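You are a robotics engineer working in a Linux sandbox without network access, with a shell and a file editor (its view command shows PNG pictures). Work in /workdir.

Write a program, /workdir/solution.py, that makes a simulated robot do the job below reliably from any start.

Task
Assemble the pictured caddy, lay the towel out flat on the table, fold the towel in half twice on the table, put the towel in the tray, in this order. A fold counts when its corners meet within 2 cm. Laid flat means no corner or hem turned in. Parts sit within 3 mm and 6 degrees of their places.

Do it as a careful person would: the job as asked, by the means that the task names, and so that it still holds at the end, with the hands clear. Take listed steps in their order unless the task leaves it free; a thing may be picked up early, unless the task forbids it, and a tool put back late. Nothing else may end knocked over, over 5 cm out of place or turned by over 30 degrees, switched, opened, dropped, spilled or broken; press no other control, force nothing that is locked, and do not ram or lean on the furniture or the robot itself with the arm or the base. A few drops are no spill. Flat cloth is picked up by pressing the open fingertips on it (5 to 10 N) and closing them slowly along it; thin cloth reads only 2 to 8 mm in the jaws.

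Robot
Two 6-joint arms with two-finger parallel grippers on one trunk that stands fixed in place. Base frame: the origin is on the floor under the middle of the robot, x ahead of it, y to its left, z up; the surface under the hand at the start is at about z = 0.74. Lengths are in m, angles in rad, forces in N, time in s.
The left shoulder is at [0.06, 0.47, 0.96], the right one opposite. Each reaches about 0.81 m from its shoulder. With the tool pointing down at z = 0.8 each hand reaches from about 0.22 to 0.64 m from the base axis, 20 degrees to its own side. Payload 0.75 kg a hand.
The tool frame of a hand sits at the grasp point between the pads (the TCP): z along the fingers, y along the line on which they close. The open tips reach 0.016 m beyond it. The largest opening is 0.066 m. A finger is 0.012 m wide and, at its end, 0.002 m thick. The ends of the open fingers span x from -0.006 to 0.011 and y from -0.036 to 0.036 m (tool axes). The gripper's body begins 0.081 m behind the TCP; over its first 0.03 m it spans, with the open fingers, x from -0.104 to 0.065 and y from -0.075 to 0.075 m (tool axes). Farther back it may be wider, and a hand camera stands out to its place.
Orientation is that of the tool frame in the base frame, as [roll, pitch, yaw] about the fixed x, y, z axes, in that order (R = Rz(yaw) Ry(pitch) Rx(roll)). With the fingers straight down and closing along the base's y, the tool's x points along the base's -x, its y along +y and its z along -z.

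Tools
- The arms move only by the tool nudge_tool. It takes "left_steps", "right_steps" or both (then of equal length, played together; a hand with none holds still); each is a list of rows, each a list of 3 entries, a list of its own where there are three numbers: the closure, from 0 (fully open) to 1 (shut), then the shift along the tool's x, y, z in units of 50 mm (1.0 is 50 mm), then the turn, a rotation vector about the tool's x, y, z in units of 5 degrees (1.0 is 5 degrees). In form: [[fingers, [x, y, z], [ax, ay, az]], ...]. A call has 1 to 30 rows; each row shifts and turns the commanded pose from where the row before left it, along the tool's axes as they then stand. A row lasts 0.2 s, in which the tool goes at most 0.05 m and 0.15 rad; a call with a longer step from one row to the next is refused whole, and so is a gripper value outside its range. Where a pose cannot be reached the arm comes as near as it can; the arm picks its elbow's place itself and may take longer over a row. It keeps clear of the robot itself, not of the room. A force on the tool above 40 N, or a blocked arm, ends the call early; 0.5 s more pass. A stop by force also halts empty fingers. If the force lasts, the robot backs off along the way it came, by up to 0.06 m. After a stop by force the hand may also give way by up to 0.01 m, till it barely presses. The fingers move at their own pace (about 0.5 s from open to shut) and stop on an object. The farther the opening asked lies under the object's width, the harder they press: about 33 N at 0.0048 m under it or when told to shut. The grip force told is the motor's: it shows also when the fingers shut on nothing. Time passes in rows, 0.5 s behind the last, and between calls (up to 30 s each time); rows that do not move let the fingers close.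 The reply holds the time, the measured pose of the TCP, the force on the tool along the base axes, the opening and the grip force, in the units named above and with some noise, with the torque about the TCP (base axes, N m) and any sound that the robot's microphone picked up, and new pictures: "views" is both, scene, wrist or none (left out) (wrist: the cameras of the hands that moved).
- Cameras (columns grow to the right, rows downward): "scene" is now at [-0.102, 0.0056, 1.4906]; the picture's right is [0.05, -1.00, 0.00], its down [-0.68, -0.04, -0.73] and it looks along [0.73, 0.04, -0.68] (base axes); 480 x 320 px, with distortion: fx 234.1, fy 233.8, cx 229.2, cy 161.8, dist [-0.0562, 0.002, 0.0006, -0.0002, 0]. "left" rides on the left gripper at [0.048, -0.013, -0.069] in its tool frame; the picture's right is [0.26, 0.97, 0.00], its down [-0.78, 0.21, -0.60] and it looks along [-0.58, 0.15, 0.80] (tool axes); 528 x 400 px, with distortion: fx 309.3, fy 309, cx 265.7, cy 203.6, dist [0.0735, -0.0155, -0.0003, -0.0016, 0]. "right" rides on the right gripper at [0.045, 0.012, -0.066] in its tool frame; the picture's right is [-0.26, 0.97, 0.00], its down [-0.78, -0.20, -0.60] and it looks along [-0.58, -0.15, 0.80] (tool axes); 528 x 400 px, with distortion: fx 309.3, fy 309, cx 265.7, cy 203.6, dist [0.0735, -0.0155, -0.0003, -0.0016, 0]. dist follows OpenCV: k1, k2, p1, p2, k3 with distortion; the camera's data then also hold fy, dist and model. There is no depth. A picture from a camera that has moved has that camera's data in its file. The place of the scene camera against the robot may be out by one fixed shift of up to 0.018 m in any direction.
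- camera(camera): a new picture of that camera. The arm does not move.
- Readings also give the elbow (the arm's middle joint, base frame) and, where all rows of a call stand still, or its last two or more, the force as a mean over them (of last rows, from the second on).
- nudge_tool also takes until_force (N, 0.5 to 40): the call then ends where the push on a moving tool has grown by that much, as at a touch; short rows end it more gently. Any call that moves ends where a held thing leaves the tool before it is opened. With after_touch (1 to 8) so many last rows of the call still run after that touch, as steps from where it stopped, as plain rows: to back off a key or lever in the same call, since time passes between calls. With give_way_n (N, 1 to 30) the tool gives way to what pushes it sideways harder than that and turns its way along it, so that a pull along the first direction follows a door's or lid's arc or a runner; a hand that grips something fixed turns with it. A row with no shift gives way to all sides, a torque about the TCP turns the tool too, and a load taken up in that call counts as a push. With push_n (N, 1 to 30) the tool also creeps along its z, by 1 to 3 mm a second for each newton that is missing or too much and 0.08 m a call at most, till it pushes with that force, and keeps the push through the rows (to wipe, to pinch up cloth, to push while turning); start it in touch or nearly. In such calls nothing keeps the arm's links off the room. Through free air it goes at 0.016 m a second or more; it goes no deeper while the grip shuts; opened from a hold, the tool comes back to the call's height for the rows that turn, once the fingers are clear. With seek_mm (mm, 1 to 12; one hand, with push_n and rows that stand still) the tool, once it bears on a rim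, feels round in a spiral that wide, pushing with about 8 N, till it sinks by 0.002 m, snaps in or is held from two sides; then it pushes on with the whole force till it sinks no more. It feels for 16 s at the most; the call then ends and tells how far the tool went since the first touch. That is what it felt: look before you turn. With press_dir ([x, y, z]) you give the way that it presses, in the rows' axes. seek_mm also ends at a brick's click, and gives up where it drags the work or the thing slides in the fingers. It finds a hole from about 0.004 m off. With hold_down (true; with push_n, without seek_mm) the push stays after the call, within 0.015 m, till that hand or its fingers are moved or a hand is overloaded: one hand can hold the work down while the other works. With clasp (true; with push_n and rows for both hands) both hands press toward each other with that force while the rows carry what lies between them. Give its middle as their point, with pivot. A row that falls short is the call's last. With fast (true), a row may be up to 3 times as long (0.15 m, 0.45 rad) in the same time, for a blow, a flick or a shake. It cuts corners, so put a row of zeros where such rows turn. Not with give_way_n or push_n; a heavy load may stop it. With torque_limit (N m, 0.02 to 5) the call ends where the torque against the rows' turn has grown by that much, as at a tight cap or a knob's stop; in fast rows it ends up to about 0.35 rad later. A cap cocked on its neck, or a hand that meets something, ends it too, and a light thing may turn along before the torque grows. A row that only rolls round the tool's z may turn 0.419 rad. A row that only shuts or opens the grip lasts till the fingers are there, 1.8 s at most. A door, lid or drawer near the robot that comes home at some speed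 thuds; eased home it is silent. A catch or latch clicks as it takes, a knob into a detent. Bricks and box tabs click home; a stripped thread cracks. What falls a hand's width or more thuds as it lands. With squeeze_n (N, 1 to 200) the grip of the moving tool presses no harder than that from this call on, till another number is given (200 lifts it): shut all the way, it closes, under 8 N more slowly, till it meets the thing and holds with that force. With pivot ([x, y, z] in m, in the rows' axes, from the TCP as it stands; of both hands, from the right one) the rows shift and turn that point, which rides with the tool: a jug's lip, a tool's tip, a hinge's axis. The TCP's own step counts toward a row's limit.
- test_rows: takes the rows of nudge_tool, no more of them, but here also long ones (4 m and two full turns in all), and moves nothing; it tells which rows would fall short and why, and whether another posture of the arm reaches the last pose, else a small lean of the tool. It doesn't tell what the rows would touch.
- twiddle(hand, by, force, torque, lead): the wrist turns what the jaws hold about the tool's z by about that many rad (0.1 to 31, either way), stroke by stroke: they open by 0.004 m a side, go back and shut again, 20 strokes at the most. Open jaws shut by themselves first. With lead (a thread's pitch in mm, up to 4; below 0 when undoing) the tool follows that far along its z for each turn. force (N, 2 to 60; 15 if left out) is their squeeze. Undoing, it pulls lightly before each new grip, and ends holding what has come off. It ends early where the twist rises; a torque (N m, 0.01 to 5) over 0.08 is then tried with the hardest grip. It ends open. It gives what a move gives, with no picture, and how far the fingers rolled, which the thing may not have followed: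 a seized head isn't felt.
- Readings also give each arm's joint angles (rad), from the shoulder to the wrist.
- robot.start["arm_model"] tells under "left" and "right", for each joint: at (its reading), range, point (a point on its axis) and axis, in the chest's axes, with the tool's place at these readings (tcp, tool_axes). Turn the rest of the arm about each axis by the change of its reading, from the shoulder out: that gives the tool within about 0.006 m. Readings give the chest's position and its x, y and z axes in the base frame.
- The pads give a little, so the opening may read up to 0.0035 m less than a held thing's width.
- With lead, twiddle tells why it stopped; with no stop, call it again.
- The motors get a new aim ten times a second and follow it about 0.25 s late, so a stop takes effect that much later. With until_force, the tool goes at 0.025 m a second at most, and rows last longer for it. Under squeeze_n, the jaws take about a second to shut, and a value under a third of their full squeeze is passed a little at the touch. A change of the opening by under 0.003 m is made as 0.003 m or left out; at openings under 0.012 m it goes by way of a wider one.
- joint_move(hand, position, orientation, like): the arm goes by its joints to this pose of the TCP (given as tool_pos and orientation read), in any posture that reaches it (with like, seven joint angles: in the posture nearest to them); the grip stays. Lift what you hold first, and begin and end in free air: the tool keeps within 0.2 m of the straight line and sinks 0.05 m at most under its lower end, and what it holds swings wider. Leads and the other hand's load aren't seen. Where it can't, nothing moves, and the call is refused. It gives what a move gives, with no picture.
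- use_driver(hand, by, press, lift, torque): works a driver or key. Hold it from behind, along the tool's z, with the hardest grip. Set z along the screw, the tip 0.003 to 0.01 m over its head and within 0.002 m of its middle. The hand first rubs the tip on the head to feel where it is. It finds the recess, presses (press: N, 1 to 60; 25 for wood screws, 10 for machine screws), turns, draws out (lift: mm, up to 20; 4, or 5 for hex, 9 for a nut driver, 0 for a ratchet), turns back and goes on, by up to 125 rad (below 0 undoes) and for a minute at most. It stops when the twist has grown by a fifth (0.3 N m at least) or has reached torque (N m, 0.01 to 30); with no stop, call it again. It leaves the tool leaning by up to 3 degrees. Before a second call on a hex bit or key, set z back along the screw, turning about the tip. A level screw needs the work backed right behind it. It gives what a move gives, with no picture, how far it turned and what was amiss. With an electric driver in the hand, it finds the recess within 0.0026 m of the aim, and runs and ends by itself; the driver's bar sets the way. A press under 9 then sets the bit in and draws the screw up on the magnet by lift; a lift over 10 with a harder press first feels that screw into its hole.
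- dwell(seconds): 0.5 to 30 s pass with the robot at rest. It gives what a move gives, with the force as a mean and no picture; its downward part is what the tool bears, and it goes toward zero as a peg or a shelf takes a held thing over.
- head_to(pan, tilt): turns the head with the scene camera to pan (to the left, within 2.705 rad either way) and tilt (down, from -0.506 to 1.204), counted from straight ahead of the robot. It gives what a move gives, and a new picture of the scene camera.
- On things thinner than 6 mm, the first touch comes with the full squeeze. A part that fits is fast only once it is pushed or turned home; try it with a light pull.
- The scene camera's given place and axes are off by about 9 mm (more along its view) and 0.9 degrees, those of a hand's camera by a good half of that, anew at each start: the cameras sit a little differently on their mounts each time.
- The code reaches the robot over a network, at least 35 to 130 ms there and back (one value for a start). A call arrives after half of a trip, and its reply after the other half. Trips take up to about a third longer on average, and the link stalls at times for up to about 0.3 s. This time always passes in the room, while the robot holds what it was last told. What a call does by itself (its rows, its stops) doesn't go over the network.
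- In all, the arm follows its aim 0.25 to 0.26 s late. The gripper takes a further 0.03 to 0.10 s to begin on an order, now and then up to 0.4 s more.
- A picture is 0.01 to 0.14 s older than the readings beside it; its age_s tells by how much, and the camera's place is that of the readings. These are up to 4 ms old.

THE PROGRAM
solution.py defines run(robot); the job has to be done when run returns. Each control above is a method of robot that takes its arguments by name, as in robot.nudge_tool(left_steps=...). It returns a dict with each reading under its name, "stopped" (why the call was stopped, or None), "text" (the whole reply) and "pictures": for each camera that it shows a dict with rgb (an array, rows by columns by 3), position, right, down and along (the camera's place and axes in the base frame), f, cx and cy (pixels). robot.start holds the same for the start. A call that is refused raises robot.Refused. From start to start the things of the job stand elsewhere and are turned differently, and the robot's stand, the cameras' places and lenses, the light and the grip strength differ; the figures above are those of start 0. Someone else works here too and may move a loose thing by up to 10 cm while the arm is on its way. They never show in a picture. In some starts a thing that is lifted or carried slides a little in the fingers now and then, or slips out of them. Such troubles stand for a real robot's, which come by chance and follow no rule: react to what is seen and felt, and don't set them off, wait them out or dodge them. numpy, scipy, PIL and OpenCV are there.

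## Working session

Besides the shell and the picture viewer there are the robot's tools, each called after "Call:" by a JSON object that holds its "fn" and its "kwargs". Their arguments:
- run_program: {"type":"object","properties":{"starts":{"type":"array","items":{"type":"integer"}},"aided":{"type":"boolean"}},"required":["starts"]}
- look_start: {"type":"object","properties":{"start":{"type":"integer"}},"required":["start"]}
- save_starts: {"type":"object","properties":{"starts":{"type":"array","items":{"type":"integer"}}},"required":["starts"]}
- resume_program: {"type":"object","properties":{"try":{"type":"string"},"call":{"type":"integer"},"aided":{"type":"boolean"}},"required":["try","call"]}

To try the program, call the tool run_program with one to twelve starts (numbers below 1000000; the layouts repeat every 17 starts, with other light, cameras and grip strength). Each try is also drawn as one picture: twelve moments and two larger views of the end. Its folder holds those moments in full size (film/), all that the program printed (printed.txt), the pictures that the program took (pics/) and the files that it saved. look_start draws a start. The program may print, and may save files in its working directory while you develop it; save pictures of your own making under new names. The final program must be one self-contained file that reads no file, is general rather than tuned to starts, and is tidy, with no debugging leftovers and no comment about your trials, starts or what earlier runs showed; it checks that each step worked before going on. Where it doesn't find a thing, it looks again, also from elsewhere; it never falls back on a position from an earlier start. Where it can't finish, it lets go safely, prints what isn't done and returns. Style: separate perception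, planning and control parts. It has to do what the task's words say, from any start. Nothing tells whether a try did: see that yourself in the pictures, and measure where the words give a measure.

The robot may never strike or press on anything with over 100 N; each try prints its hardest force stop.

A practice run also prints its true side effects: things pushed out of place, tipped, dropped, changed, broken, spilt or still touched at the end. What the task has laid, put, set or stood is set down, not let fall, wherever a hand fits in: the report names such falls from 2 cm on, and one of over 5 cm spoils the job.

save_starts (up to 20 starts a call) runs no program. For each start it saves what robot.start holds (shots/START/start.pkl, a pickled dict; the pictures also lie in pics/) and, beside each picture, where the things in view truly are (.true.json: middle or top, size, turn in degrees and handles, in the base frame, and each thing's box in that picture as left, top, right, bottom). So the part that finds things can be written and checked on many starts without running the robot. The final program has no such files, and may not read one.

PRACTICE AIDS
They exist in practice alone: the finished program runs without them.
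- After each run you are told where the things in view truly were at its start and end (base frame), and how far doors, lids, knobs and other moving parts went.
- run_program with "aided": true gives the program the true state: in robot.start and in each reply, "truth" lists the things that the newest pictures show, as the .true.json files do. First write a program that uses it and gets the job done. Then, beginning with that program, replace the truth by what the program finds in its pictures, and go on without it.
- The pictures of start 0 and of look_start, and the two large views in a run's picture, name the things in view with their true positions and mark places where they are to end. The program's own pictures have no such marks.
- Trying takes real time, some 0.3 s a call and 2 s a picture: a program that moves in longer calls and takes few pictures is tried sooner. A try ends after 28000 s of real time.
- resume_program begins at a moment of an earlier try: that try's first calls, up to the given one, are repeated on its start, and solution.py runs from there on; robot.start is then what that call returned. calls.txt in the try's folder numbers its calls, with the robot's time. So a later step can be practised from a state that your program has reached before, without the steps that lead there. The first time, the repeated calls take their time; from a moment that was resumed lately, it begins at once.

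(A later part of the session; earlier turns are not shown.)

```bash
cd /workdir; cat src/24_cloth.py src/30_planning.py src/32_lane.py
```

```text
# ======================================================================================
# Perception: the towel
# ======================================================================================

CLOTH = TABLE + 0.002  # height of flat cloth
TOWEL_LENGTH, TOWEL_WIDTH = 0.468, 0.33


def redness(view):
    """Above 0 on the towel's red checks, however the light is tinted."""
    return view.tones[..., 0] - view.tones[..., 1] * WHITE[0] / WHITE[1] - 0.14


def clothness(view, chart, bare):
    """0 on the wood, 1 on the towel, whose red and white checks are both bluer than the wood.
    Both levels are taken from where the view shows the bare cells of a chart."""
    blue = view.tones[..., 1] / WHITE[1]
    levels, count = chart.merge([view], [blue], CLOTH)
    seen, checks = bare & (count > 0), shrunk(chart.merge([view], [redness(view)], CLOTH)[0] > 0, 1)
    cloth = levels[seen & ~checks & grown(checks & seen, round(0.008 / chart.cell))]
    cloth = max(np.median(cloth), 0.65) if len(cloth) else 1.0
    wood = levels[seen & (levels < cloth - 0.4)]
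    wood = np.median(wood) if len(wood) else cloth - 0.8
    return np.clip((blue - wood) / (cloth - wood), 0, 1)


def fit_line(points):
    """A point on the best line through the points, its direction and their scatter round it."""
    middle = points.mean(0)
    _, spread, axes = np.linalg.svd(points - middle, full_matrices=False)
    return middle, axes[0] * np.sign(axes[0] @ (points[-1] - points[0])), spread[1] / np.sqrt(len(points))


def crossing(first, second):
    """Where two lines, each a point and a direction, meet."""
    steps = np.linalg.lstsq(np.column_stack([first[1], -second[1]]), second[0] - first[0], rcond=None)[0]
    return first[0] + steps[0] * first[1]


class Tip:
    """A point of the towel's outline, with the heading from it into the cloth."""

    def __init__(self, contour, index, reach):
        sides = [contour[(index + way * np.arange(reach // 6, reach)) % len(contour)] for way in (1, -1)]
        lines = [fit_line(side) for side in sides]
        self.place = contour[index]
        self.bluntness = length(crossing(*lines) - self.place)
        if self.bluntness < 0.006:
            self.place = crossing(*lines)
        self.inward = bearing(lines[0][1] + lines[1][1])
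        self.angle = float(np.arccos(np.clip(lines[0][1] @ lines[1][1], -1, 1)))
        self.roughness = max(line[2] for line in lines)

    def inside(self, depth):
        return self.place + depth * heading(self.inward)[:2]


class Outline:
    """The towel's outline on a chart of the table, as far as the views show it."""

    STEP = 0.001  # distance between the points of the contour

    def __init__(self, views, chart, table):
        """`table` tells which places lie on the table, and at which of them it is bare."""
        top, bare = table.covers(chart.xy), table.bare(chart.xy)
        share, count = chart.merge(views, [clothness(view, chart, bare) for view in views], CLOTH, least=True)
        self.red = chart.merge(views, [redness(view) for view in views], CLOTH)[0]
        self.chart, self.known = chart, (count > 0) & bare
        checks = shrunk(self.red > 0, 1) & top
        red = grown(checks, round(0.054 / chart.cell))
        beyond_sheen = grown(shrunk(share > 0.78, round(0.002 / chart.cell)), round(0.006 / chart.cell))
        cloth = np.where(self.known, red, shrunk(red, round(0.05 / chart.cell))) & top & beyond_sheen & (share > 0.5)
        cloth |= grown(checks, 1) & grown(cloth, round(0.012 / chart.cell)) & top
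        found, labels = cv2.connectedComponents(np.uint8(cloth))
        red_areas = np.bincount(labels[self.red > 0], minlength=found + 1)[1:] * chart.cell**2
        if red_areas.max() < 0.0001:
            raise Failure("the towel is not in view")
        self.mask = labels == 1 + red_areas.argmax()
        border = max(cv2.findContours(np.uint8(self.mask), cv2.RETR_EXTERNAL, cv2.CHAIN_APPROX_NONE)[0], key=len)
        border = gaussian_filter1d(np.float32(chart.places(border[:, 0])), 1.0, axis=0, mode="wrap")
        self.area = cv2.contourArea(border)
        closed = np.vstack([border, border[:1]])
        run = np.r_[0, np.cumsum(np.linalg.norm(np.diff(closed, axis=0), axis=1))]
        self.contour = np.stack([np.interp(np.arange(0, run[-1], self.STEP), run, c) for c in closed.T], -1)
        self.sure = lookup(shrunk(np.pad(self.known, 1), 2)[1:-1, 1:-1], chart.cells(self.contour))

    def tip_at(self, index, reach=0.035):
        return Tip(self.contour, index, round(reach / self.STEP))

    def tips(self, reach=0.035, widest=2.2):
        """The points at which the outline turns outward through less than the angle `widest`."""
        count, steps = len(self.contour), round(reach / self.STEP)
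        ahead, behind = (unit(np.roll(self.contour, way * steps * 2 // 3, 0) - self.contour) for way in (-1, 1))
        angles = np.arccos(np.clip((ahead * behind).sum(1), -1, 1))
        convex = lookup(self.mask, self.chart.cells(self.contour + unit(ahead + behind) * reach / 4))
        angles[~convex] = np.pi
        sharpest = angles == minimum_filter1d(angles, steps, mode="wrap")
        sure = minimum_filter1d(self.sure, steps, mode="wrap")
        return [self.tip_at(i, reach) for i in range(count) if sharpest[i] and sure[i] and angles[i] < widest]

    def tip_toward(self, outward, near=None, within=0.06):
        """The point of the outline that lies farthest along a heading, of those near a place."""
        usable = np.ones(len(self.contour), bool)
        if near is not None:
            usable = self.sure & (np.linalg.norm(self.contour - near[:2], axis=1) < within)
        if not usable.any():
            raise Failure("the towel is not where it was seen")
        return self.tip_at(np.where(usable, self.contour @ heading(outward)[:2], -np.inf).argmax(), 0.04)

    def border(self, inner, inward):
        """Where the line through a place with the heading `inward` comes onto the cloth."""
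        places = inner[:2] + np.arange(0.02, -0.07, -self.STEP / 2)[:, None] * heading(inward)[:2]
        covered = np.flatnonzero(lookup(self.mask, self.chart.cells(places)))
        return places[covered[-1]] if len(covered) else inner[:2]

    def edge(self, middle, outward, half_length, within=0.035):
        """The straight edge that faces `outward` and passes near `middle`, fitted over
        `half_length` to either side."""
        ahead, across = heading(outward)[:2], heading(outward + np.pi / 2)[:2]
        offsets = self.contour - middle[:2]
        close, points = np.abs(offsets @ ahead) < within, []
        for station in np.arange(-half_length, half_length, 0.003):
            column = np.flatnonzero(close & (np.abs(offsets @ across - station) < 0.0015))
            if len(column) and self.sure[index := column[(offsets[column] @ ahead).argmax()]]:
                points.append(self.contour[index])
        if len(points) < 8:
            raise Failure("an edge of the towel is hidden")
        return fit_edge(np.array(points))

    def corner(self, near, outward, sideways):
        """Where the two edges that face these headings would meet if the corner lay quite flat."""
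        first, second = heading(outward)[:2], heading(sideways)[:2]
        tip = self.tip_toward(bearing(first + second), near).place
        with contextlib.suppress(Failure):
            corner = crossing(self.edge(tip - 0.05 * second, outward, 0.03), self.edge(tip - 0.045 * first, sideways, 0.025))
            if length(corner - tip) < 0.025:
                return corner
        return tip

    def far_corners(self, guesses, yaw):
        """The left and right end of the edge that faces a heading; one of them may be hidden."""
        ahead, width = heading(yaw)[:2], length(guesses[0] - guesses[1])
        edge = self.edge(guesses.mean(0), yaw, width / 2 - 0.02, 0.05)
        leftward, found = edge[1] * np.sign(edge[1] @ (guesses[0] - guesses[1])), []
        for side, guess in zip((1, -1), guesses):
            with contextlib.suppress(Failure):
                below = crossing(edge, (guess, ahead)) - 0.04 * ahead
                beside, _, _ = self.edge(below, yaw + side * np.pi / 2, 0.028, 0.05)
                end = edge[0] + (beside - edge[0]) @ leftward * leftward
                found.append(end - side * leftward * width / 2)
        if not found:
            raise Failure("the towel's far corners are hidden")
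        return np.mean(found, 0) + np.outer([1, -1], leftward) * width / 2

    def stripes(self, region, angle):
        """How clearly the checks in a region run along and across a heading."""
        inner = np.float32(shrunk(self.mask, 3))
        red = self.red - cv2.GaussianBlur(self.red * inner, (0, 0), 10) / (cv2.GaussianBlur(inner, (0, 0), 10) + 1e-3)
        region, energy = np.float32(region) * inner, 0.0
        for way in (angle, angle + np.pi / 2):
            kernel, step = np.zeros((35, 35), np.float32), np.round(17 * heading(way)[1::-1]).astype(int)
            cv2.line(kernel, 17 - step, 17 + step, 1)
            along, share = (cv2.filter2D(image, -1, kernel / kernel.sum()) for image in (red * region, region))
            energy += (along[share > 0.9]**2).sum() / ((share > 0.9).sum() + 1)
        return energy


def fit_edge(points):
    """The line through most of the points."""
    line = fit_line(points)
    for _ in range(3):
        distances = np.abs((points - line[0]) @ [line[1][1], -line[1][0]])
        line = fit_line(points[distances <= max(np.percentile(distances, 70), 0.002)])
    return line


class Sheet:
    """The towel seen as a quadrangle. Its corners are in the order near left, near right, far
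    right, far left; `flaw` is the farthest that the outline lies from the quadrangle's sides."""

    def __init__(self, outline):
        contour = outline.contour
        box = cv2.boxPoints(cv2.minAreaRect(np.float32(contour))).astype(float)
        box = np.array(sorted(box, key=lambda corner: (bearing(corner - box.mean(0)) - np.pi / 2) % (2 * np.pi)))
        sides = unit(np.roll(box, -1, 0) - box)
        self.tips = [outline.tip_toward(bearing(outward)) for outward in np.roll(sides, 1, 0) - sides]
        self.corners = np.array([outline.corner(tip.place, bearing(before), bearing(-after))
                                 for tip, before, after in zip(self.tips, np.roll(sides, 1, 0), sides)])
        self.sides = np.linalg.norm(np.roll(self.corners, -1, 0) - self.corners, axis=1)
        self.yaw = bearing(self.corners[[0, 3]].mean(0) - self.corners[[1, 2]].mean(0)) - np.pi / 2
        polygon = np.float32(self.corners * 1000)
        self.flaw = max(abs(cv2.pointPolygonTest(polygon, tuple(p * 1000), True)) for p in contour[::4]) / 1000
        self.outline = outline


class Hem:
    """The near side of a towel that is spread out somehow: its left and right corner, and how far
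    it strays from a straight line between them."""

    def __init__(self, outline, yaw):
        self.tips = [outline.tip_toward(yaw + side * 2.4) for side in (1, -1)]
        self.corners = np.array([tip.place for tip in self.tips])
        self.length = length(self.corners[0] - self.corners[1])
        across = unit(self.corners[0] - self.corners[1])
        stations, depths = ((outline.contour - self.corners[1]) @ way for way in (across, [across[1], -across[0]]))
        samples = np.arange(0.015, max(self.length - 0.01, 0.06), 0.01)
        edge = [depths.min(where=np.abs(stations - station) < 0.005, initial=0.5) for station in samples]
        self.waviness = float(np.ptp(edge - np.polyval(np.polyfit(samples, edge, 2), samples)))

    @property
    def neat(self):
        return (abs(self.length - TOWEL_LENGTH) < 0.03 and self.waviness < 0.0085
                and all(abs(tip.angle - np.pi / 2) < 0.45 for tip in self.tips))


def uppermost_peak(outline, left, right):
    """Whether of two peaks of a towel that lies doubled along its diagonal the left one belongs
    to the upper layer: where the layers overlap, the checks then run along its hem."""
    way = np.sign(np.cos(left.inward))
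    hems = left.inward - way * left.angle / 2, right.inward + way * right.angle / 2
    notch = crossing((left.place, heading(hems[0])[:2]), (right.place, heading(hems[1])[:2]))
    offsets = outline.chart.xy - notch
    overlap = ((offsets @ heading(hems[0] + way * np.pi / 2)[:2] > 0) & (offsets @ heading(hems[1] - way * np.pi / 2)[:2] > 0)
               & (np.linalg.norm(offsets, axis=2) < 0.16))
    return outline.stripes(overlap, hems[0]) > outline.stripes(overlap, hems[1])
# ======================================================================================
# Planning: postures from which to look and to grasp
# ======================================================================================

def resting_posture(side):
    """Folded back over the arm's own stand, out of the scene camera's view of the work."""
    return np.array([0.45 if side == "left" else -0.6, -0.75, 1.85, 0.0, 1.75, 0.0])


def gaze(eye_in_tool, eye, target, roll):
    """A tool pose whose camera stands at `eye` and shows the target in the part of its picture
    that the fingers leave free. With roll 0 the fingers close across the base's x axis."""
    sight = unit(eye_in_tool[:3, :3] @ [0.0, -0.33, 1.0])
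    start = pointing_down(roll)
    wanted = unit(np.asarray(target) - eye)
    axis = np.cross(start @ sight, wanted)
    rotation = turn(unit(axis) * np.arctan2(length(axis), start @ sight @ wanted)) @ start
    return pose(rotation, eye - rotation @ eye_in_tool[:3, 3])


def clear_of_stand(joints):
    """Whether the fingers and the gripper keep their distance from the plate and the post under the shoulder."""
    x, y, z = apply(forward(joints), [[0, 0, -0.01], [-0.02, 0, -0.125]]).T
    plate = np.hypot(np.maximum(x - 0.067, 0), np.maximum(z + 0.177, 0))
    post = np.hypot(np.maximum(np.hypot(x, y) - 0.04, 0), np.maximum(z + 0.08, 0))
    return (np.minimum(plate, post) > [0.122, 0.157]).all()


def overhead_postures(model, eye_in_tool, target, height):
    """Two postures, rolled as far apart as is easy, that look straight down at a target."""
    postures = [model.solve(gaze(eye_in_tool, point(target, height), target, roll)) for roll in np.arange(-3, 3, 0.2)]
    postures = sorted((joints for joints in postures if comfortable(joints) and abs(joints[5]) < 1.7), key=lambda joints: joints[5])
    if not postures:
        raise Failure("no posture from which to look down")
    return [postures[0], postures[-1]]


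def comfortable(joints):
    """Whether a posture exists and keeps the wrist away from its singular and end positions."""
    return (joints is not None and joints[4] > 0.3 and abs(joints[3]) < 1.5 and abs(joints[5]) < 2.7
            and (joints[2] < 1.7 or clear_of_stand(joints)))


def survey_postures(model, eye_in_tool, targets, low, high, count):
    """Postures, as different as can be, that look at the targets from within a box."""
    random = np.random.default_rng(0)
    found = []
    for attempt in range(1500):
        which = attempt % len(targets)
        eye = random.uniform(low, high)
        sight = targets[which] - eye
        tool = gaze(eye_in_tool, eye, targets[which], random.uniform(-2.4, 2.4))
        joints = model.solve(tool)
        steep = -sight[2] > 0.6 * length(sight)
        if comfortable(joints) and abs(joints[5]) < 1.7 and steep and tool[2, 2] < -0.5:
            found.append((which, joints))
    chosen = []
    for turn_number in range(count):
        options = [q for which, q in found if which == turn_number % len(targets)] or [q for _, q in found]
        if not options:
            raise Failure("no posture from which to look")
        weights = np.array([1.5, 1.5, 1.5, 1.0, 1.0, 0.6])
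        chosen.append(max(options, key=lambda q: min((length((q - c) * weights) for c in chosen), default=0)))
    return chosen


def shortest_tour(start, postures):
    """The postures in an order that always goes on to the nearest."""
    postures, tour = list(postures), [start]
    while postures:
        tour.append(postures.pop(int(np.argmin([length(q - tour[-1]) for q in postures]))))
    return tour[1:]


FINGER_ENDS = np.array([[-0.003, 0, FINGER_TIP], [0.009, 0, FINGER_TIP]])
HOUSING = np.array([[x, y, z] for x in (-0.104, 0.065) for y in (-0.075, 0.075) for z in (-0.081, -0.111)])


def fingertips(tool):
    """The place between the fingertips, at the height of their lowest end."""
    ends = apply(tool, FINGER_ENDS)
    return point(ends.mean(0), ends[:, 2].min())


def clears(model, tool):
    """Whether the gripper's body stays above what stands on the table."""
    corners = apply(tool, HOUSING)
    return (corners[:, 2] > model.floor(corners)).all()


def stretch(joints):
    return length(links(joints)[1][1])


def upright_yaw(tool):
    """The yaw that the tool has once its fingers are swung straight down."""
    axis = np.cross(tool[:3, 2], -UP)
    return bearing(-turn(unit(axis) * np.arctan2(length(axis), -tool[2, 2])) @ tool[:3, 0])


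def pinch_pose(model, options, z=TABLE, tilt=0.0, sweep=0.0, like=None, least_lean=-0.75):
    """The easiest pose with the fingertips on the level z, for one of the options (cost, place,
    heading from the outer to the inner finger). `tilt` lowers the outer finger, `sweep` is
    the way that the hand goes as it shuts; the yaw stays within a quarter turn of `like`."""
    found = []
    for cost, place, axis in options:
        for yaw, lean in itertools.product((axis + np.pi / 2, axis - np.pi / 2), np.arange(least_lean, 0.96, 0.05)):
            if like is not None and abs(wrap(yaw - like)) > np.pi / 2:
                continue
            tipping = turn(-tilt * heading(axis + np.pi / 2))
            tool = standing(point(place, z), tipping @ pointing_down(yaw, lean, yaw))
            joints, shut = model.solve(tool), standing(point(place, z) + sweep * heading(axis), tipping @ tool[:3, :3])
            if comfortable(joints) and clears(model, tool) and all(
                    comfortable(model.solve(each)) for each in (shifted(tool, 0.04 * UP), shut, shifted(shut, -sweep * heading(axis)))):
                found.append((cost + abs(lean) + 0.15 * abs(joints[5]) + 12 * max(0, stretch(joints) - 0.57), tool))
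    if not found:
        raise Failure("a place on the towel is out of reach")
    return min(found, key=lambda entry: entry[0])[1]


def standing(place, rotation):
    """The tool pose that has the fingertips at a place."""
    return pose(rotation, place - fingertips(pose(rotation)))


def backed_off(model, tool, distance):
    """A posture from which the hand's camera sees the place of the fingertips of a pose."""
    for back in (distance, 0.75 * distance, 0.5 * distance):
        joints = model.solve(tool @ pose(position=(back / 3, 0, -back)))
        if comfortable(joints):
            return joints
    return model.solve(shifted(tool, 0.04 * UP))


def swerves(axis, widest):
    """Headings round a wanted one, each with a cost that grows with its distance from it."""
    return [(2 * abs(swerve), axis + swerve) for swerve in widest * np.linspace(-1, 1, 9)]


def reaching(model, place, rotation, near=None, relaxed=0.585):
    """A posture with the fingertips at a place, for which the tool leans outward from the given
    rotation no more than it takes to keep the wrist within `relaxed` of the shoulder. Near the
    table the hand also turns its slim side down."""
    outward, posture = bearing(place - model.shoulder[:3, 3]), None
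    spare = np.clip(wrap(outward - upright_yaw(pose(rotation))), -0.6, 0.6)
    for lean in np.arange(0, 1.9, 0.02):
        tools = (standing(place, turn(lean * heading(outward - np.pi / 2)) @ rot_z(share * spare) @ rotation)
                 for share in np.linspace(0, 1, 7))
        tool = next((tool for tool in tools if clears(model, tool)), None)
        joints = None if tool is None else model.solve(tool, near)
        if joints is not None and joints[4] > 0.2:
            posture = joints
            if stretch(joints) < relaxed:
                break
    return posture
# ======================================================================================
# Planning: where on the table the towel is worked on
# ======================================================================================

class Lane:
    """The free table left of the tray. Its frame lies on the table's near edge and on the lane's
    right border; places in it are given as (ahead, across, height)."""

    def __init__(self, near_edge, left_edge, tray):
        corner = crossing((near_edge.place[:2], near_edge.pose()[:2, 1]), (left_edge.place[:2], left_edge.pose()[:2, 1]))
        table = pose(rot_z(near_edge.yaw - np.pi), point(corner, TABLE))
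        free = -apply(inverse(table) @ tray.pose(), TRAY.solids[0])[:, 1].max()
        self.width = min(free - 0.03, max(0.49, corner[1] - 0.02))
        self.frame = table @ pose(position=(0, -self.width, 0))
        self.yaw = bearing(self.frame[:3, 0])
        self.chart = Chart((corner[0] - 0.04, corner[1] - 0.95), (corner[0] + 0.7, corner[1] + 0.04), 0.002)

    def at(self, ahead, across, height=0.0):
        return apply(self.frame, [ahead, across, height])

    def local(self, place):
        return apply(inverse(self.frame), point(place, TABLE))[:2]


def wheeling(start, end, steps=4):
    """Pairs of places that lead from one pair to another as if both hands held a rod."""
    start, end = np.array(start), np.array(end)
    arm, angle = (start[0] - start[1]) / 2, wrap(bearing(end[0] - end[1]) - bearing(start[0] - start[1]))
    between = [(1 - share) * start.mean(0) + share * end.mean(0) + np.outer([1, -1], rot_z(share * angle) @ arm)
               for share in np.arange(1, steps) / steps]
    return between + [end]
```

```bash
cd /workdir; cat src/00_head.py src/10_geometry.py src/40_control.py
```

```text
"""Assemble the sink caddy, lay the towel flat, fold it twice and put it in the tray.

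The program has five parts: geometry, perception, planning, control and the task itself.
All poses are 4 x 4 matrices in the base frame; lengths are in m, angles in rad.
"""
import collections
import contextlib
import itertools

import cv2
import numpy as np
from scipy.ndimage import gaussian_filter1d, minimum_filter1d
from scipy.spatial.transform import Rotation

TABLE = 0.74        # height of the table top
FINGER_TIP = 0.016  # from the TCP to the ends of the fingers
OPENING = 0.066     # largest opening of a gripper
UP = np.array([0.0, 0.0, 1.0])


class Failure(Exception):
    """A step of the job did not work."""


class Stopped(Failure):
    """A move ended early."""
# ======================================================================================
# Geometry: poses and the kinematics of the arms
# ======================================================================================

def unit(vector):
    vector = np.asarray(vector, float)
    return vector / np.maximum(np.linalg.norm(vector, axis=-1, keepdims=True), 1e-12)


def length(vector):
    return float(np.linalg.norm(vector))


def wrap(angle, period=2 * np.pi):
    return (angle + period / 2) % period - period / 2


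def heading(angle):
    return np.array([np.cos(angle), np.sin(angle), 0.0])


def bearing(vector):
    return float(np.arctan2(vector[1], vector[0]))


def point(xy, z):
    return np.array([xy[0], xy[1], z], float)


def rot_y(angle):
    c, s = np.cos(angle), np.sin(angle)
    return np.array([[c, 0, s], [0, 1, 0], [-s, 0, c]])


def rot_z(angle):
    c, s = np.cos(angle), np.sin(angle)
    return np.array([[c, -s, 0], [s, c, 0], [0, 0, 1]])


def turn(vector):
    return cv2.Rodrigues(np.array(vector, float))[0]


def turn_vector(rotation):
    return cv2.Rodrigues(np.ascontiguousarray(rotation))[0].ravel()


def pose(rotation=np.eye(3), position=(0, 0, 0)):
    matrix = np.eye(4)
    matrix[:3, :3], matrix[:3, 3] = rotation, position
    return matrix


def small_pose(values):
    """The pose for a rotation vector followed by a shift."""
    return pose(turn(values[:3]), values[3:])


def inverse(frame):
    return pose(frame[:3, :3].T, -frame[:3, :3].T @ frame[:3, 3])


def apply(frame, points):
    return np.asarray(points, float) @ frame[:3, :3].T + frame[:3, 3]


def shifted(frame, shift):
    return pose(frame[:3, :3], frame[:3, 3] + shift)


def separation(a, b):
    """Distance and angle between two poses."""
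    return length(a[:3, 3] - b[:3, 3]), length(turn_vector(a[:3, :3].T @ b[:3, :3]))


def blend(a, b, share):
    rotation = a[:3, :3] @ turn(share * turn_vector(a[:3, :3].T @ b[:3, :3]))
    return pose(rotation, a[:3, 3] + share * (b[:3, 3] - a[:3, 3]))


def pointing_down(yaw, lean=0.0, toward=0.0):
    """Tool rotation with the fingers down, closing across the heading `yaw`; the fingers are
    then tipped by `lean` to point toward the heading `toward`."""
    return turn(lean * heading(toward - np.pi / 2)) @ rot_z(yaw) @ np.diag([-1.0, 1.0, -1.0])


UPPER_ARM = np.array([0.06, 0.0, 0.3])
FOREARM = 0.3
WRIST_TO_TCP = 0.1997
JOINT_LOW = np.array([-3.0, -1.78, 0.06, -2.95, -1.78, -2.98])
JOINT_HIGH = np.array([3.0, 1.19, 3.07, 2.95, 2.16, 2.98])
FULL_STRETCH = 0.602  # longest distance from shoulder to wrist that is used


def links(joints):
    """Rotations of the upper arm, forearm and tool; places of the elbow, wrist and TCP."""
    upper = rot_z(joints[0]) @ rot_y(joints[1])
    fore = upper @ rot_y(joints[2])
    tool = fore @ rot_z(joints[3]) @ rot_y(joints[4]) @ rot_z(joints[5])
    elbow = upper @ UPPER_ARM
    wrist = elbow + FOREARM * fore[:, 2]
    return (upper, fore, tool), (elbow, wrist, wrist + WRIST_TO_TCP * tool[:, 2])


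def forward(joints):
    """The tool's pose, seen from the shoulder."""
    rotations, places = links(joints)
    return pose(rotations[2], places[2])


def backward(tool, near=None, stretch=FULL_STRETCH):
    """Joint angles for a tool pose seen from the shoulder, or None if it is too far."""
    wrist = tool[:3, 3] - WRIST_TO_TCP * tool[:3, 2]
    span, upper = length(wrist), length(UPPER_ARM)
    if not 0.12 < span < stretch:
        return None
    waist, slope = bearing(wrist), np.arccos(wrist[2] / span)
    shoulder = (slope - np.arccos((upper**2 + span**2 - FOREARM**2) / (2 * upper * span))
                - np.arctan2(UPPER_ARM[0], UPPER_ARM[2]))
    fore = slope + np.arccos((FOREARM**2 + span**2 - upper**2) / (2 * FOREARM * span))
    m = (rot_z(waist) @ rot_y(fore)).T @ tool[:3, :3]
    joints = np.array([waist, shoulder, fore - shoulder, np.arctan2(m[1, 2], m[0, 2]),
                       np.arccos(np.clip(m[2, 2], -1, 1)), np.arctan2(m[2, 1], -m[2, 0])])
    if near is None:
        return joints
    flipped = joints * [1, 1, 1, 1, -1, 1] + [0, 0, 0, np.pi, 0, np.pi]
    return near + min((wrap(q - near) for q in (joints, flipped)), key=length)


def joint_axes(joints):
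    """Each joint's axis and a point on it, seen from the shoulder."""
    (upper, fore, tool), (elbow, wrist, _) = links(joints)
    axes = [UP, upper[:, 1], upper[:, 1], fore[:, 2], (fore @ rot_z(joints[3]))[:, 1], tool[:, 2]]
    return np.array(axes), np.array([np.zeros(3), np.zeros(3), elbow, wrist, wrist, wrist])


class Unknown:
    """Some numbers that are estimated from pictures, expected within `spread` of zero."""

    def __init__(self, *spread):
        self.spread = np.array(spread, float)
        self.value = np.zeros(len(spread))


class ArmModel:
    """Where an arm's tool and camera truly are for given readings of its joints."""

    def __init__(self, side):
        self.shoulder = pose(position=(0.06, 0.47 if side == "left" else -0.47, 0.96))
        self.offsets = Unknown(0.01, 0.04, 0.04, 0.08, 0.05, 0.05)
        self.stand = Unknown(0.02, 0.02, 0.02, 0.006, 0.006, 0.012)
        self.mount = Unknown(0.01, 0.01, 0.008, 0.006, 0.006, 0.012)
        self.unknowns = [self.offsets, self.stand, self.mount]
        self.floor = lambda places: TABLE + 0.04  # the heights above which the gripper's body has to stay

    def base(self):
        return self.shoulder @ small_pose(self.stand.value)

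    def tool(self, joints):
        return self.base() @ forward(joints + self.offsets.value)

    def solve(self, tool, near=None):
        """Joint readings that bring the tool to this pose, or None if there are none."""
        offsets = self.offsets.value
        joints = backward(inverse(self.base()) @ tool, None if near is None else near + offsets)
        if joints is None:
            return None
        joints = joints - offsets
        usable = ((joints > JOINT_LOW) & (joints < JOINT_HIGH)).all()
        return joints if usable and length(links(joints)[1][1]) < FULL_STRETCH else None
# ======================================================================================
# Control: moving the soft arms exactly, gripping, taking pictures
# ======================================================================================

ROW_TIME = 0.2
FRICTION = np.array([3.3, 17.0, 9.0, 3.5, 4.3, 4.5]) * 1e-3    # how far each joint trails its command
COMPLIANCE = np.array([2.1, 2.4, 1.1, 3.5, 3.5, 3.5]) * 1e-3   # rad that a joint gives per N m


def sag(joints, force):
    """How far the joints give under the arm's weight and a force on the tool."""
    axes, pivots = joint_axes(joints)
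    (_, _, tool), (elbow, wrist, tcp) = links(joints)
    loads = [(elbow / 2, -11.0 * UP, 2), ((elbow + wrist) / 2, -12.4 * UP, 3),
             (wrist + 0.08 * tool[:, 2], -11.0 * UP, 6), (tcp, force, 6)]
    torques = np.zeros(6)
    for place, load, carried_by in loads:
        torques[:carried_by] += (np.cross(place - pivots, load) * axes).sum(1)[:carried_by]
    return COMPLIANCE * torques


class Motion:
    """A planned run of one arm: for each row the joint angles, opening and force of pressing."""

    def __init__(self, arm):
        self.arm = arm
        self.steps = [(arm.joints, arm.opening, arm.press)]

    @property
    def tool(self):
        return self.arm.model.tool(self.steps[-1][0])

    def add(self, path, opening=None, press=None):
        _, old_opening, old_press = self.steps[-1]
        opening = old_opening if opening is None else opening
        press = old_press if press is None else press
        for share, joints in zip(np.linspace(0, 1, len(path) + 1)[1:], path):
            self.steps.append((joints, old_opening + share * (opening - old_opening),
                               old_press + share * (press - old_press)))
        return self

    def rows_to(self, target, speed):
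        distance, angle = separation(self.tool, target)
        return max(1, int(np.ceil(max(distance / speed, angle / 0.6) / ROW_TIME)))

    def line(self, target, speed=0.15, rows=None, **changes):
        """Goes on to a pose along a straight line."""
        start, path = self.tool, [self.steps[-1][0]]
        rows = rows or self.rows_to(target, speed)
        for share in np.linspace(0, 1, rows + 1)[1:]:
            joints = self.arm.model.solve(blend(start, target, share), path[-1])
            if joints is None:
                raise Failure(f"the {self.arm.side} arm cannot reach {target[:3, 3].round(2)}")
            path.append(joints)
        return self.add(path[1:], **changes)

    def shift(self, shift, speed=0.15, **options):
        return self.line(shifted(self.tool, shift), speed, **options)

    def swing(self, joints, speed=0.2, **changes):
        """Goes on to a posture by turning all joints evenly."""
        start = self.steps[-1][0]
        tools = [forward(q) for q in np.linspace(start, joints, 9)]
        distance, angle = np.sum([separation(a, b) for a, b in zip(tools, tools[1:])], 0)
        rows = int(np.ceil(max(distance / speed, angle / 0.6, np.abs(joints - start).max() / 0.9, 0.01) / ROW_TIME))
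        return self.add(np.linspace(start, joints, rows + 1)[1:], **changes)

    def reach(self, place, rotation, near=None, **options):
        joints = reaching(self.arm.model, place, rotation, near, **options)
        if joints is None:
            raise Failure(f"the {self.arm.side} arm cannot reach {place.round(2)}")
        return joints

    def turn_to(self, place, rotation):
        """The angle through which the tool turns on its way to a place."""
        return separation(self.tool, self.arm.model.tool(self.reach(place, rotation)))[1]

    def carry(self, place, rows, rotation):
        """Takes the fingertips straight to a place and the tool as near to a rotation as it gets there."""
        start, end, path = self.tool, self.arm.model.tool(self.reach(place, rotation)), [self.steps[-1][0]]
        for share in np.linspace(0, 1, rows + 1)[1:]:
            between = fingertips(start) + share * (place - fingertips(start))
            path.append(self.reach(between, blend(start, end, share)[:3, :3], path[-1], relaxed=FULL_STRETCH))
        return self.add(path[1:])

    def goto(self, tool, speed=0.25, **changes):
        """Swings to the posture for a pose."""
        joints = self.arm.model.solve(tool)
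        if joints is None:
            raise Failure(f"the {self.arm.side} arm cannot reach {tool[:3, 3].round(2)}")
        return self.swing(joints, speed, **changes)

    def wait(self, rows, **changes):
        return self.add([self.steps[-1][0]] * rows, **changes)

    def commands(self):
        """Poses to command, which lead the planned ones by the joints' friction and sag."""
        commands = []
        for (before, _, _), (joints, opening, press) in zip(self.steps, self.steps[1:]):
            loaded = sag(joints, press * UP)
            effort = joints - before + np.clip(sag(joints, 0 * UP) - loaded, -5e-4, 5e-4)
            lead = FRICTION * np.clip(effort / 5e-4, -1, 1)
            commands.append((self.arm.model.shoulder @ forward(joints + lead - loaded), opening))
        return commands


class Arm:
    """One arm with its gripper and camera."""

    def __init__(self, rig, side):
        self.rig, self.side = rig, side
        self.model = ArmModel(side)
        self.camera = Camera(rig.reading["pictures"][side], self.model, self.joints, self.width)
        self.opening, self.press = OPENING, 0.0
        self.command = None

    def read(self, name):
        return np.array(self.rig.reading[f"{self.side}_{name}"], float)

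    @property
    def joints(self):
        stated = pose(Rotation.from_euler("xyz", self.read("orientation")).as_matrix(), self.read("tool_pos"))
        angles = self.read("joint angles")[[0, 1, 3, 4, 5, 6]]
        if self.side == "left":
            angles *= [-1, 1, 1, -1, 1, -1]
        exact = backward(inverse(self.model.shoulder) @ stated, angles, 0.605)
        return angles if exact is None or np.abs(exact - angles).max() > 0.05 else exact

    @property
    def tool(self):
        return self.model.tool(self.joints)

    @property
    def width(self):
        return float(self.read("grip_width"))

    @property
    def tips(self):
        return fingertips(self.tool)

    @property
    def holds(self):
        return self.opening == 0 and self.width > 0.001

    def plan(self):
        return Motion(self)

    def take_over(self):
        """Makes the commanded pose known by commanding the pose at which the arm stands."""
        joints = self.joints
        self.command = self.model.shoulder @ forward(joints - sag(joints, 0 * UP))
        angles = Rotation.from_matrix(self.command[:3, :3]).as_euler("xyz")
        self.rig.call("joint_move", hand=self.side, position=self.command[:3, 3].tolist(),
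                      orientation=angles.tolist(), like=self.read("joint angles").tolist())

    def row(self, command, opening):
        step = inverse(self.command) @ command
        rotation = turn_vector(step[:3, :3])
        self.command = self.command @ pose(turn(rotation), step[:3, 3])
        return [float(np.clip(1 - opening / OPENING, 0, 1)), (step[:3, 3] / 0.05).tolist(),
                (rotation / np.radians(5)).tolist()]

    def settle(self, target, tolerance=0.0007):
        """Corrects what is left of the way to a pose."""
        for _ in range(3):
            distance, angle = separation(self.tool, target)
            if distance < tolerance and angle < 15 * tolerance:
                return
            self.rig.play(self.plan().line(target, 0.05))

    def land(self, target):
        """Comes straight down to a pose again and again, each time allowing for the last miss, till it is met."""
        aim = target
        for _ in range(4):
            error = (self.tool - target)[:3, 3] * [1, 1, 0]
            if length(error) < 0.0006:
                return
            aim = shifted(aim, -error)
            self.rig.play(self.plan().shift(0.005 * UP, rows=2).line(shifted(aim, 0.005 * UP), rows=2).line(aim, rows=3))

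    def view(self, picture):
        return View(self.camera, picture, self.joints, self.width)

    def look(self):
        return self.view(self.rig.call("camera", camera=self.side)["pictures"][self.side])


class Rig:
    """The robot: both arms and the scene camera."""

    def __init__(self, robot):
        self.robot = robot
        self.reading = dict(robot.start)
        self.camera = Camera(self.reading["pictures"]["scene"])
        self.left, self.right = Arm(self, "left"), Arm(self, "right")

    def call(self, tool, **arguments):
        try:
            reply = getattr(self.robot, tool)(**arguments)
        except self.robot.Refused as refusal:
            raise Failure(f"{tool} was refused: {refusal}") from refusal
        self.reading.update(reply)
        return reply

    def look(self):
        return View(self.camera, self.call("camera", camera="scene")["pictures"]["scene"])

    def aim_head(self):
        self.camera = Camera(self.call("head_to", pan=0.0, tilt=0.85)["pictures"]["scene"])

    def grip(self, arms, opening, rows, **options):
        """Opens or shuts the fingers evenly over some rows, while the arms keep still."""
        steps = {}
        for arm in arms:
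            openings = np.linspace(max(arm.opening, arm.width), opening, rows + 1)[1:].clip(0, OPENING)
            steps[f"{arm.side}_steps"] = [[1 - float(each) / OPENING, [0, 0, 0], [0, 0, 0]] for each in openings]
            arm.opening = opening
        if self.call("nudge_tool", **steps, **options)["stopped"]:
            self.call("nudge_tool", **{side: own[-1:] for side, own in steps.items()}, **options)
            for arm in arms:
                arm.command, arm.press = None, 0.0

    def play(self, *motions, look=False, **options):
        """Runs the motions of one or both arms together; with `look`, returns their views."""
        count = max(len(motion.steps) for motion in motions)
        tracks = []
        for motion in motions:
            if motion.arm.command is None:
                motion.arm.take_over()
            commands = motion.wait(count + 1 - len(motion.steps)).commands()
            tracks.append(commands[:-1] + commands[-2:-1] * 2 + commands[-1:])
        rows = {motion.arm: [] for motion in motions}
        for aims in zip(*tracks):
            starts = [arm.command for arm in rows]
            gaps = np.array([separation(start, aim) for start, (aim, _) in zip(starts, aims)])
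            parts = max(1, int(np.ceil((gaps / [0.049, 0.147]).max() / (3 if options.get("fast") else 1))))
            for part in range(1, parts + 1):
                for arm, start, (aim, opening) in zip(rows, starts, aims):
                    rows[arm].append(arm.row(blend(start, aim, part / parts), opening))
        for motion in motions:
            _, motion.arm.opening, motion.arm.press = motion.steps[-1]
        total = len(rows[motions[0].arm])
        for first in range(0, total, 30):
            steps = {f"{arm.side}_steps": own[first:first + 30] for arm, own in rows.items()}
            if look and first + 30 >= total:
                options["views"] = "wrist"
            reply = self.call("nudge_tool", **steps, **options)
            if reply["stopped"] or "out of reach" in reply["text"]:
                for arm in rows:
                    arm.command, arm.press = None, 0.0
                raise Stopped(f"a move ended early: {reply['stopped'] or 'it fell short'}")
        return [arm.view(reply["pictures"][arm.side]) for arm in rows] if look else None
```

```bash
cd /workdir; cat src/50_task.py; cat dev/wrap.py dev/tw.py dev/exp/w7.py 2>/dev/null || ls dev dev/exp exp
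```

```text
# ======================================================================================
# The task: getting to know the robot and the table
# ======================================================================================

def own_places(body, places):
    """Places on the table as seen from a body that stands on it."""
    return (places[..., :2] - body.place[:2]) @ rot_z(body.yaw)[:2, :2]


class Workplace:
    """What is known about the table, and the means to learn it."""

    def __init__(self, rig):
        self.rig = rig
        self.tray = self.near_edge = self.left_edge = self.leaflet = None
        rig.left.model.floor = rig.right.model.floor = self.floor

    def rest(self, *arms, **changes):
        away = [arm for arm in arms if np.abs(arm.joints - resting_posture(arm.side)).max() > 0.1]
        if away:
            self.rig.play(*[arm.plan().swing(resting_posture(arm.side), 0.3, **changes) for arm in away])

    def covers(self, places):
        """Whether these places lie within the table's edges."""
        near, left = (own_places(edge, places)[..., 0] for edge in (self.near_edge, self.left_edge))
        return (near < -0.004) & (left < -0.007)

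    def bare(self, places, margin=0.004):
        """Whether these places lie on the table, and by a margin beside the tray."""
        return self.covers(places) & (np.abs(own_places(self.tray, places)) > TRAY_SIZE[:2] / 2 + margin).any(-1)

    def floor(self, places):
        """The heights that are safely above the table and the tray."""
        over_tray = (np.abs(own_places(self.tray, places)) < TRAY_SIZE[:2] / 2 + 0.05).all(-1)
        return TABLE + (TRAY_SIZE[2] + 0.004 if over_tray.any() else 0.012)

    def survey(self, arm, targets, low, high, count):
        postures = survey_postures(arm.model, arm.camera.pose(), targets, low, high, count)
        views = [self.rig.play(arm.plan().swing(q), look=True)[0] for q in shortest_tour(arm.joints, postures)]
        self.rest(arm)
        return views

    def calibrate(self):
        """Learns the errors of both arms and all cameras, and where the fixed things stand."""
        self.rig.aim_head()
        for count in (9, 11, 13):
            with contextlib.suppress(Failure):
                return self.try_calibration(count)
        raise Failure("the tray and the table's edges were not found")

    def try_calibration(self, count):
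        """Fits the fingers, the tray and the table's edges to so many views of each hand."""
        rig, fingers = self.rig, []
        models = rig.left.model, rig.right.model
        unknowns = [unknown for model in models for unknown in model.unknowns]
        for unknown in unknowns + [rig.camera.mount]:
            unknown.value[:] = 0
        for arm in (rig.left, rig.right):
            view = arm.look()
            fingers += [Finger(view, 1), Finger(view, -1)]
            fit([view], fingers[-2:], [40, 30, 20, 12, 6, 4, 3], calibrate=[arm.model.mount])
        self.rest(rig.left, rig.right)
        overview = rig.look()
        self.tray = tray = spot_tray([overview])
        near, left = spot_table_edges([overview])
        middle, corner = tray.place, np.array([near.place[0] + 0.05, left.place[1] - 0.05, TABLE])
        views = self.survey(rig.left, [middle + [0, 0.03, 0], corner, middle + [-0.08, 0.08, 0]],
                            (0.22, middle[1] + 0.05, 0.99), (0.6, 0.45, 1.2), count)
        views += self.survey(rig.right, [middle, middle + [-0.08, -0.25, 0], middle + [-0.05, -0.12, 0]],
                             (0.25, middle[1] - 0.45, 0.99), (0.6, middle[1] + 0.05, 1.2), count)
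        fit(views, [tray], [48, 40, 28], calibrate=[u for model in models for u in (model.offsets, model.stand)])
        fit(views, [tray] + fingers, [18, 10, 6], calibrate=unknowns)
        fit(views, [near, left], [36, 24, 16])
        fit(views, [tray, near, left] + fingers, [14, 9, 6, 4, 3, 2, 2], calibrate=unknowns)
        landmarks = [body.fixed() for body in (tray, near, left)]
        scan([overview], landmarks, rig.camera.mount, 20)
        fit([overview], landmarks, [3, 2, 2], calibrate=[rig.camera.mount])
        self.landmarks = landmarks
        if min(body.support for body in (tray, near, left)) < 0.65 or min(body.support for body in landmarks) < 0.45:
            raise Failure("the views do not agree")
        self.near_edge, self.left_edge, self.leaflet = near, left, spot_leaflet(overview)
import pickle, time, traceback, os
np.set_printoptions(precision=4,suppress=True,linewidth=200)
def note(*a):
    with open('notes.txt','a') as f: print(*a,file=f)
LIMIT=[1e9,1e9]; T0=time.time()
class Log:
    def __init__(s,robot):
        s.r=robot; s.Refused=robot.Refused; s.start=robot.start; s.n=0; s.truth={}; s.f=open('log.pkl','wb'); s.put('start',{},robot.start)
    def put(s,n,k,r):
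        pickle.dump((n,k,r),s.f); s.f.flush()
        for t in r.get('truth',[]): s.truth[t['name']]=t
    def __getattr__(s,n):
        def f(**k):
            t=time.time(); r=getattr(s.r,n)(**k); r['wall']=time.time()-t; s.n+=1; s.put(n,k,r)
            if r.get('t',0)>LIMIT[0] or time.time()-T0>LIMIT[1]: raise RuntimeError('time limit')
            if r.get('stopped'): note('  stop #',s.n,r['stopped'][:70])
            return r
        return f
def guarded(fn):
    def run(robot):
        cv2.setNumThreads(1); t=time.time()
        try: fn(Log(robot))
        except Exception as e: note(traceback.format_exc()); print('EXC',repr(e)[:100])
        note('wall',round(time.time()-t),'cpu',round(time.process_time()))
    return run
def unknowns_of(rig): return rig.left.model.unknowns+rig.right.model.unknowns+[rig.camera.mount]
def save_state(w,key):
    rig=w.rig; pickle.dump(([u.value for u in unknowns_of(rig)],[b.pose() for b in (w.tray,w.near_edge,w.left_edge)],w.toMine,rig.camera.seat,rig.camera.wood),open(key,'wb'))
def load_state(w,key):
    rig=w.rig; vals,poses,w.toMine,rig.camera.seat,rig.camera.wood=pickle.load(open(key,'rb'))
    for u,v in zip(unknowns_of(rig),vals): u.value[:]=v
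    w.tray,w.near_edge,w.left_edge=[Body(s,p) for s,p in zip((TRAY,TABLE_EDGE,TABLE_EDGE),poses)]
def setup(robot,fresh=False):
    global W
    num=os.getcwd().split('start')[-1]; key='/workdir/dev/cache/h%s.pkl'%num; k0='/workdir/dev/cache/start_%s.pkl'%num; now=robot.start
    if now['t']>0: robot.start=pickle.load(open(k0,'rb'))
    else: pickle.dump(now,open(k0,'wb'))
    rig=Rig(robot); W=w=Workplace(rig); rig.reading.update(now); w.number=int(num)
    for a in (rig.left,rig.right): a.opening=0. if a.read('gripper_force')>3 or a.width<.001 else min(a.width+.0003,OPENING)
    if os.path.exists(key) and not fresh:
        if now['t']==0: rig.aim_head(); w.rest(rig.left,rig.right)
        load_state(w,key); w.leaflet=Body(LEAFLET,pickle.load(open(key+'l','rb'))) if os.path.exists(key+'l') else spot_leaflet(rig.look())
    else:
        w.calibrate(); note('cal',[round(b.support,2) for b in (w.tray,w.near_edge,w.left_edge)])
        R=rot_z(w.near_edge.yaw-np.pi); w.toMine=np.eye(4); t=robot.truth.get('tray') or robot.truth.get('towel tray')
        if t: w.toMine=pose(R,w.tray.place-R@point(t.get('centre') or t['top'],TABLE))
        save_state(w,key); pickle.dump(w.leaflet.pose(),open(key+'l','wb'))
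    return rig,w
def corners(w,tag='',look=True):
    if 'towel' not in w.rig.robot.truth: return note(tag,'#',w.rig.robot.n)
    if look: w.rig.look()
    t=w.rig.robot.truth['towel']; c=apply(w.toMine,t['own_corners'])
    note(tag,'#',w.rig.robot.n,'t',round(w.rig.reading['t']),((c-[0,0,TABLE])*1000).round().astype(int).tolist(),'open',t.get('lies_open'),'top',t['top_z'])
    return c
def after(owner,name,fn):
    old=owner[name] if isinstance(owner,dict) else getattr(owner,name)
    def new(*a,**k):
        r=old(*a,**k); fn(r,*a,**k); return r
    if isinstance(owner,dict): owner[name]=new
    else: setattr(owner,name,new)
mm=lambda x:np.round(np.array(x)*1000).astype(int).tolist()
def truec(): return apply(W.toMine,W.rig.robot.truth['towel']['own_corners']) if 'towel' in W.rig.robot.truth else np.zeros((4,3))
def _pinched(r,rig,poses,layers=1):
    rig.look(); c=truec()
    for a,T in poses.items():
        a.look(); d=c-a.tips; k=np.linalg.norm(d,axis=1).argmin()
        note('  pinch #',rig.robot.n,a.side[0],layers,'at',mm(fingertips(T)[:2]),'ax',round(np.degrees(bearing(T[:3,1]))),'lean',round(np.degrees(np.arccos(min(1,-T[2,2])))),'w',a.width,'c',k,mm(d[k]),[mm(x) for j,x in enumerate(d) if j!=k and length(x)<.06])
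after(globals(),'pinch',_pinched)
after(Sheet,'__init__',lambda r,s,o:o.area>.03 and s.flaw<.035 and note('  sheet',mm(s.sides),'yaw',round(np.degrees(s.yaw)),'flaw',mm(s.flaw),'blunt',mm([t.bluntness for t in s.tips]),'ang',[round(np.degrees(t.angle)) for t in s.tips],'area',round(o.area/TOWEL_LENGTH/TOWEL_WIDTH,2)))
after(Hem,'__init__',lambda r,s,o,y:s.length>.3 and note('  hem',mm(s.length),'wav',mm(s.waviness),[round(np.degrees(t.angle)) for t in s.tips],s.neat,'area',round(o.area/TOWEL_LENGTH/TOWEL_WIDTH,2)))
after(globals(),'uppermost_peak',lambda r,*a:note('  left peak on top #',W.rig.robot.n,r))
after(TowelHands,'survey',lambda r,s:corners(W,'survey',False))
after(Spreading,'trail',lambda r,s:(corners(W,'trail',False),note('  tail',mm(s.lane.local(r[0].place)),'dist',mm(length(r[0].place-s.left.tips[:2])),'angle',round(np.degrees(r[0].angle)))))
after(Spreading,'lay_diagonal',lambda r,s,m:corners(W,'diagonal',False))
after(Spreading,'upper_peak',lambda r,s,o:note('  peak',mm(r.place),round(np.degrees(r.angle))))
after(Spreading,'free_corner',lambda r,s,o:note('  free',mm(r[0].place),round(np.degrees(r[0].angle)),round(r[0].roughness*1000,1)))
def report(f): note('RETRY #',W.rig.robot.n,f,'<-',' '.join(x.name for x in traceback.extract_tb(f.__traceback__) if x.name!='new'))
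after(Spreading,'fling_flat',lambda r,s,x:note('MOVE fling',mm(x)))
after(Spreading,'turn_hem_in',lambda r,s,x:note('MOVE turn',mm(x)))
_so=smooth_out
def smooth_out(rig,arms,out):
    corners(W,'  before wipe'); note('   tips',[mm(a.tips-[0,0,TABLE]) for a in arms]); _so(rig,arms,out)
def spread(tag):
    c=truec(); D=np.linalg.norm(c[:,None]-c[None],axis=2); note(tag,'#',W.rig.robot.n,'t',round(W.rig.reading['t']),'01,23',mm([D[0,1],D[2,3]]),'max',mm(D.max()),W.rig.robot.truth.get('towel',{}).get('lies_open'))
def over(F,arm,target,off):
    F.rig.grip([arm],OPENING,1); peek(arm,point(target,TABLE),np.array(off)); 
@guarded
def run(robot):
    LIMIT[1]=2500
    rig,w=setup(robot); S=Spreading(w); F=Folding(w); L,R=F.arms
    BITES[1]=[Bite(.03,.03,0,.001),Bite(.038,.03,0,.001),Bite(.03,.08,0,.001)][w.number%3]; note('bite',BITES[1])
    sheet=S.lay_flat(); spread('FLAT')
    over(F,L,sheet.corners[2:].mean(0),[-.1,0,.33])
    F.fold(sheet,1); sheet=Sheet(F.survey()); spread('HALF')
    over(F,L,sheet.corners[2:].mean(0),[-.05,0,.33])
    F.turn_strip(sheet); sheet=Sheet(F.survey()); spread('TURNED')
    F.fold(sheet,2); sheet=Sheet(F.survey()); spread('QUARTER')
    over(F,L,sheet.corners[2:].mean(0),[-.03,0,.2])
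    F.turn_packet(sheet); sheet=Sheet(F.survey()); spread('PACKET')
    F.put_in_tray(sheet); w.rest(L,R); corners(w,'tray'); spread('TRAY')
    over(F,R,w.tray.place,[-.1,-.05,.28]); w.rest(L,R)
```

```bash
cd /workdir; cat dev/exp/p3.py
```

```text
@guarded
def run(robot):
    LIMIT[1]=420
    rig,w=setup(robot); S=Spreading(w); L=S.left; VAR={'A':(.03,-.006,.03),'B':(.03,.005,0),'C':(.022,.005,0)}
    for trial in range(6):
        name='BCABCBCBC'[(trial+w.number)%9] ; op,off,tilt=VAR[name]; BITES[1]=Bite(op,tilt,0,.001)
        o=S.survey(); c=truec(); k=3; mid=o.contour.mean(0)
        tip=o.tip_toward(bearing(c[k,:2]-mid),c[k],.04)
        def grasp(o,tip):
            if trial%2==0: axis=tip.inward; inner=tip.inside(.024)
            else: axis=tip.inward+np.pi/2-tip.angle/2; inner=tip.place+.017*heading(axis)[:2]+.017*heading(axis-np.pi/2)[:2]
            return pinch_pose(L.model,[(cost,o.border(inner,way)+(off+op/2)*heading(way)[:2],way) for cost,way in swerves(axis,.3)],TABLE+.0005,tilt),axis
        try:
            o,=S.look_closely({L:grasp(o,tip)[0]}); tip=o.tip_toward(tip.inward+np.pi,tip.place,.05); T,axis=grasp(o,tip)
            pinch(rig,{L:T}); wd=L.width
            shift_hands(rig,[L],.02*UP-.012*heading(axis)); shift_hands(rig,[L],(TABLE+.005-L.tips[2])*UP); tips=L.tips
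            _so(rig,[L],-heading(axis)); rig.look(); d=truec()[k]-point(tips,TABLE)
            note('RESULT',name,trial%2,'z0',mm(c[k,2]-TABLE),'lean',round(np.degrees(np.arccos(min(1,-T[2,2])))),'w',wd,'after',mm([-d@heading(axis),d@heading(axis+np.pi/2),d[2]]))
        except Failure as f: note('RESULT',name,'fail',f); S.let_go()
```

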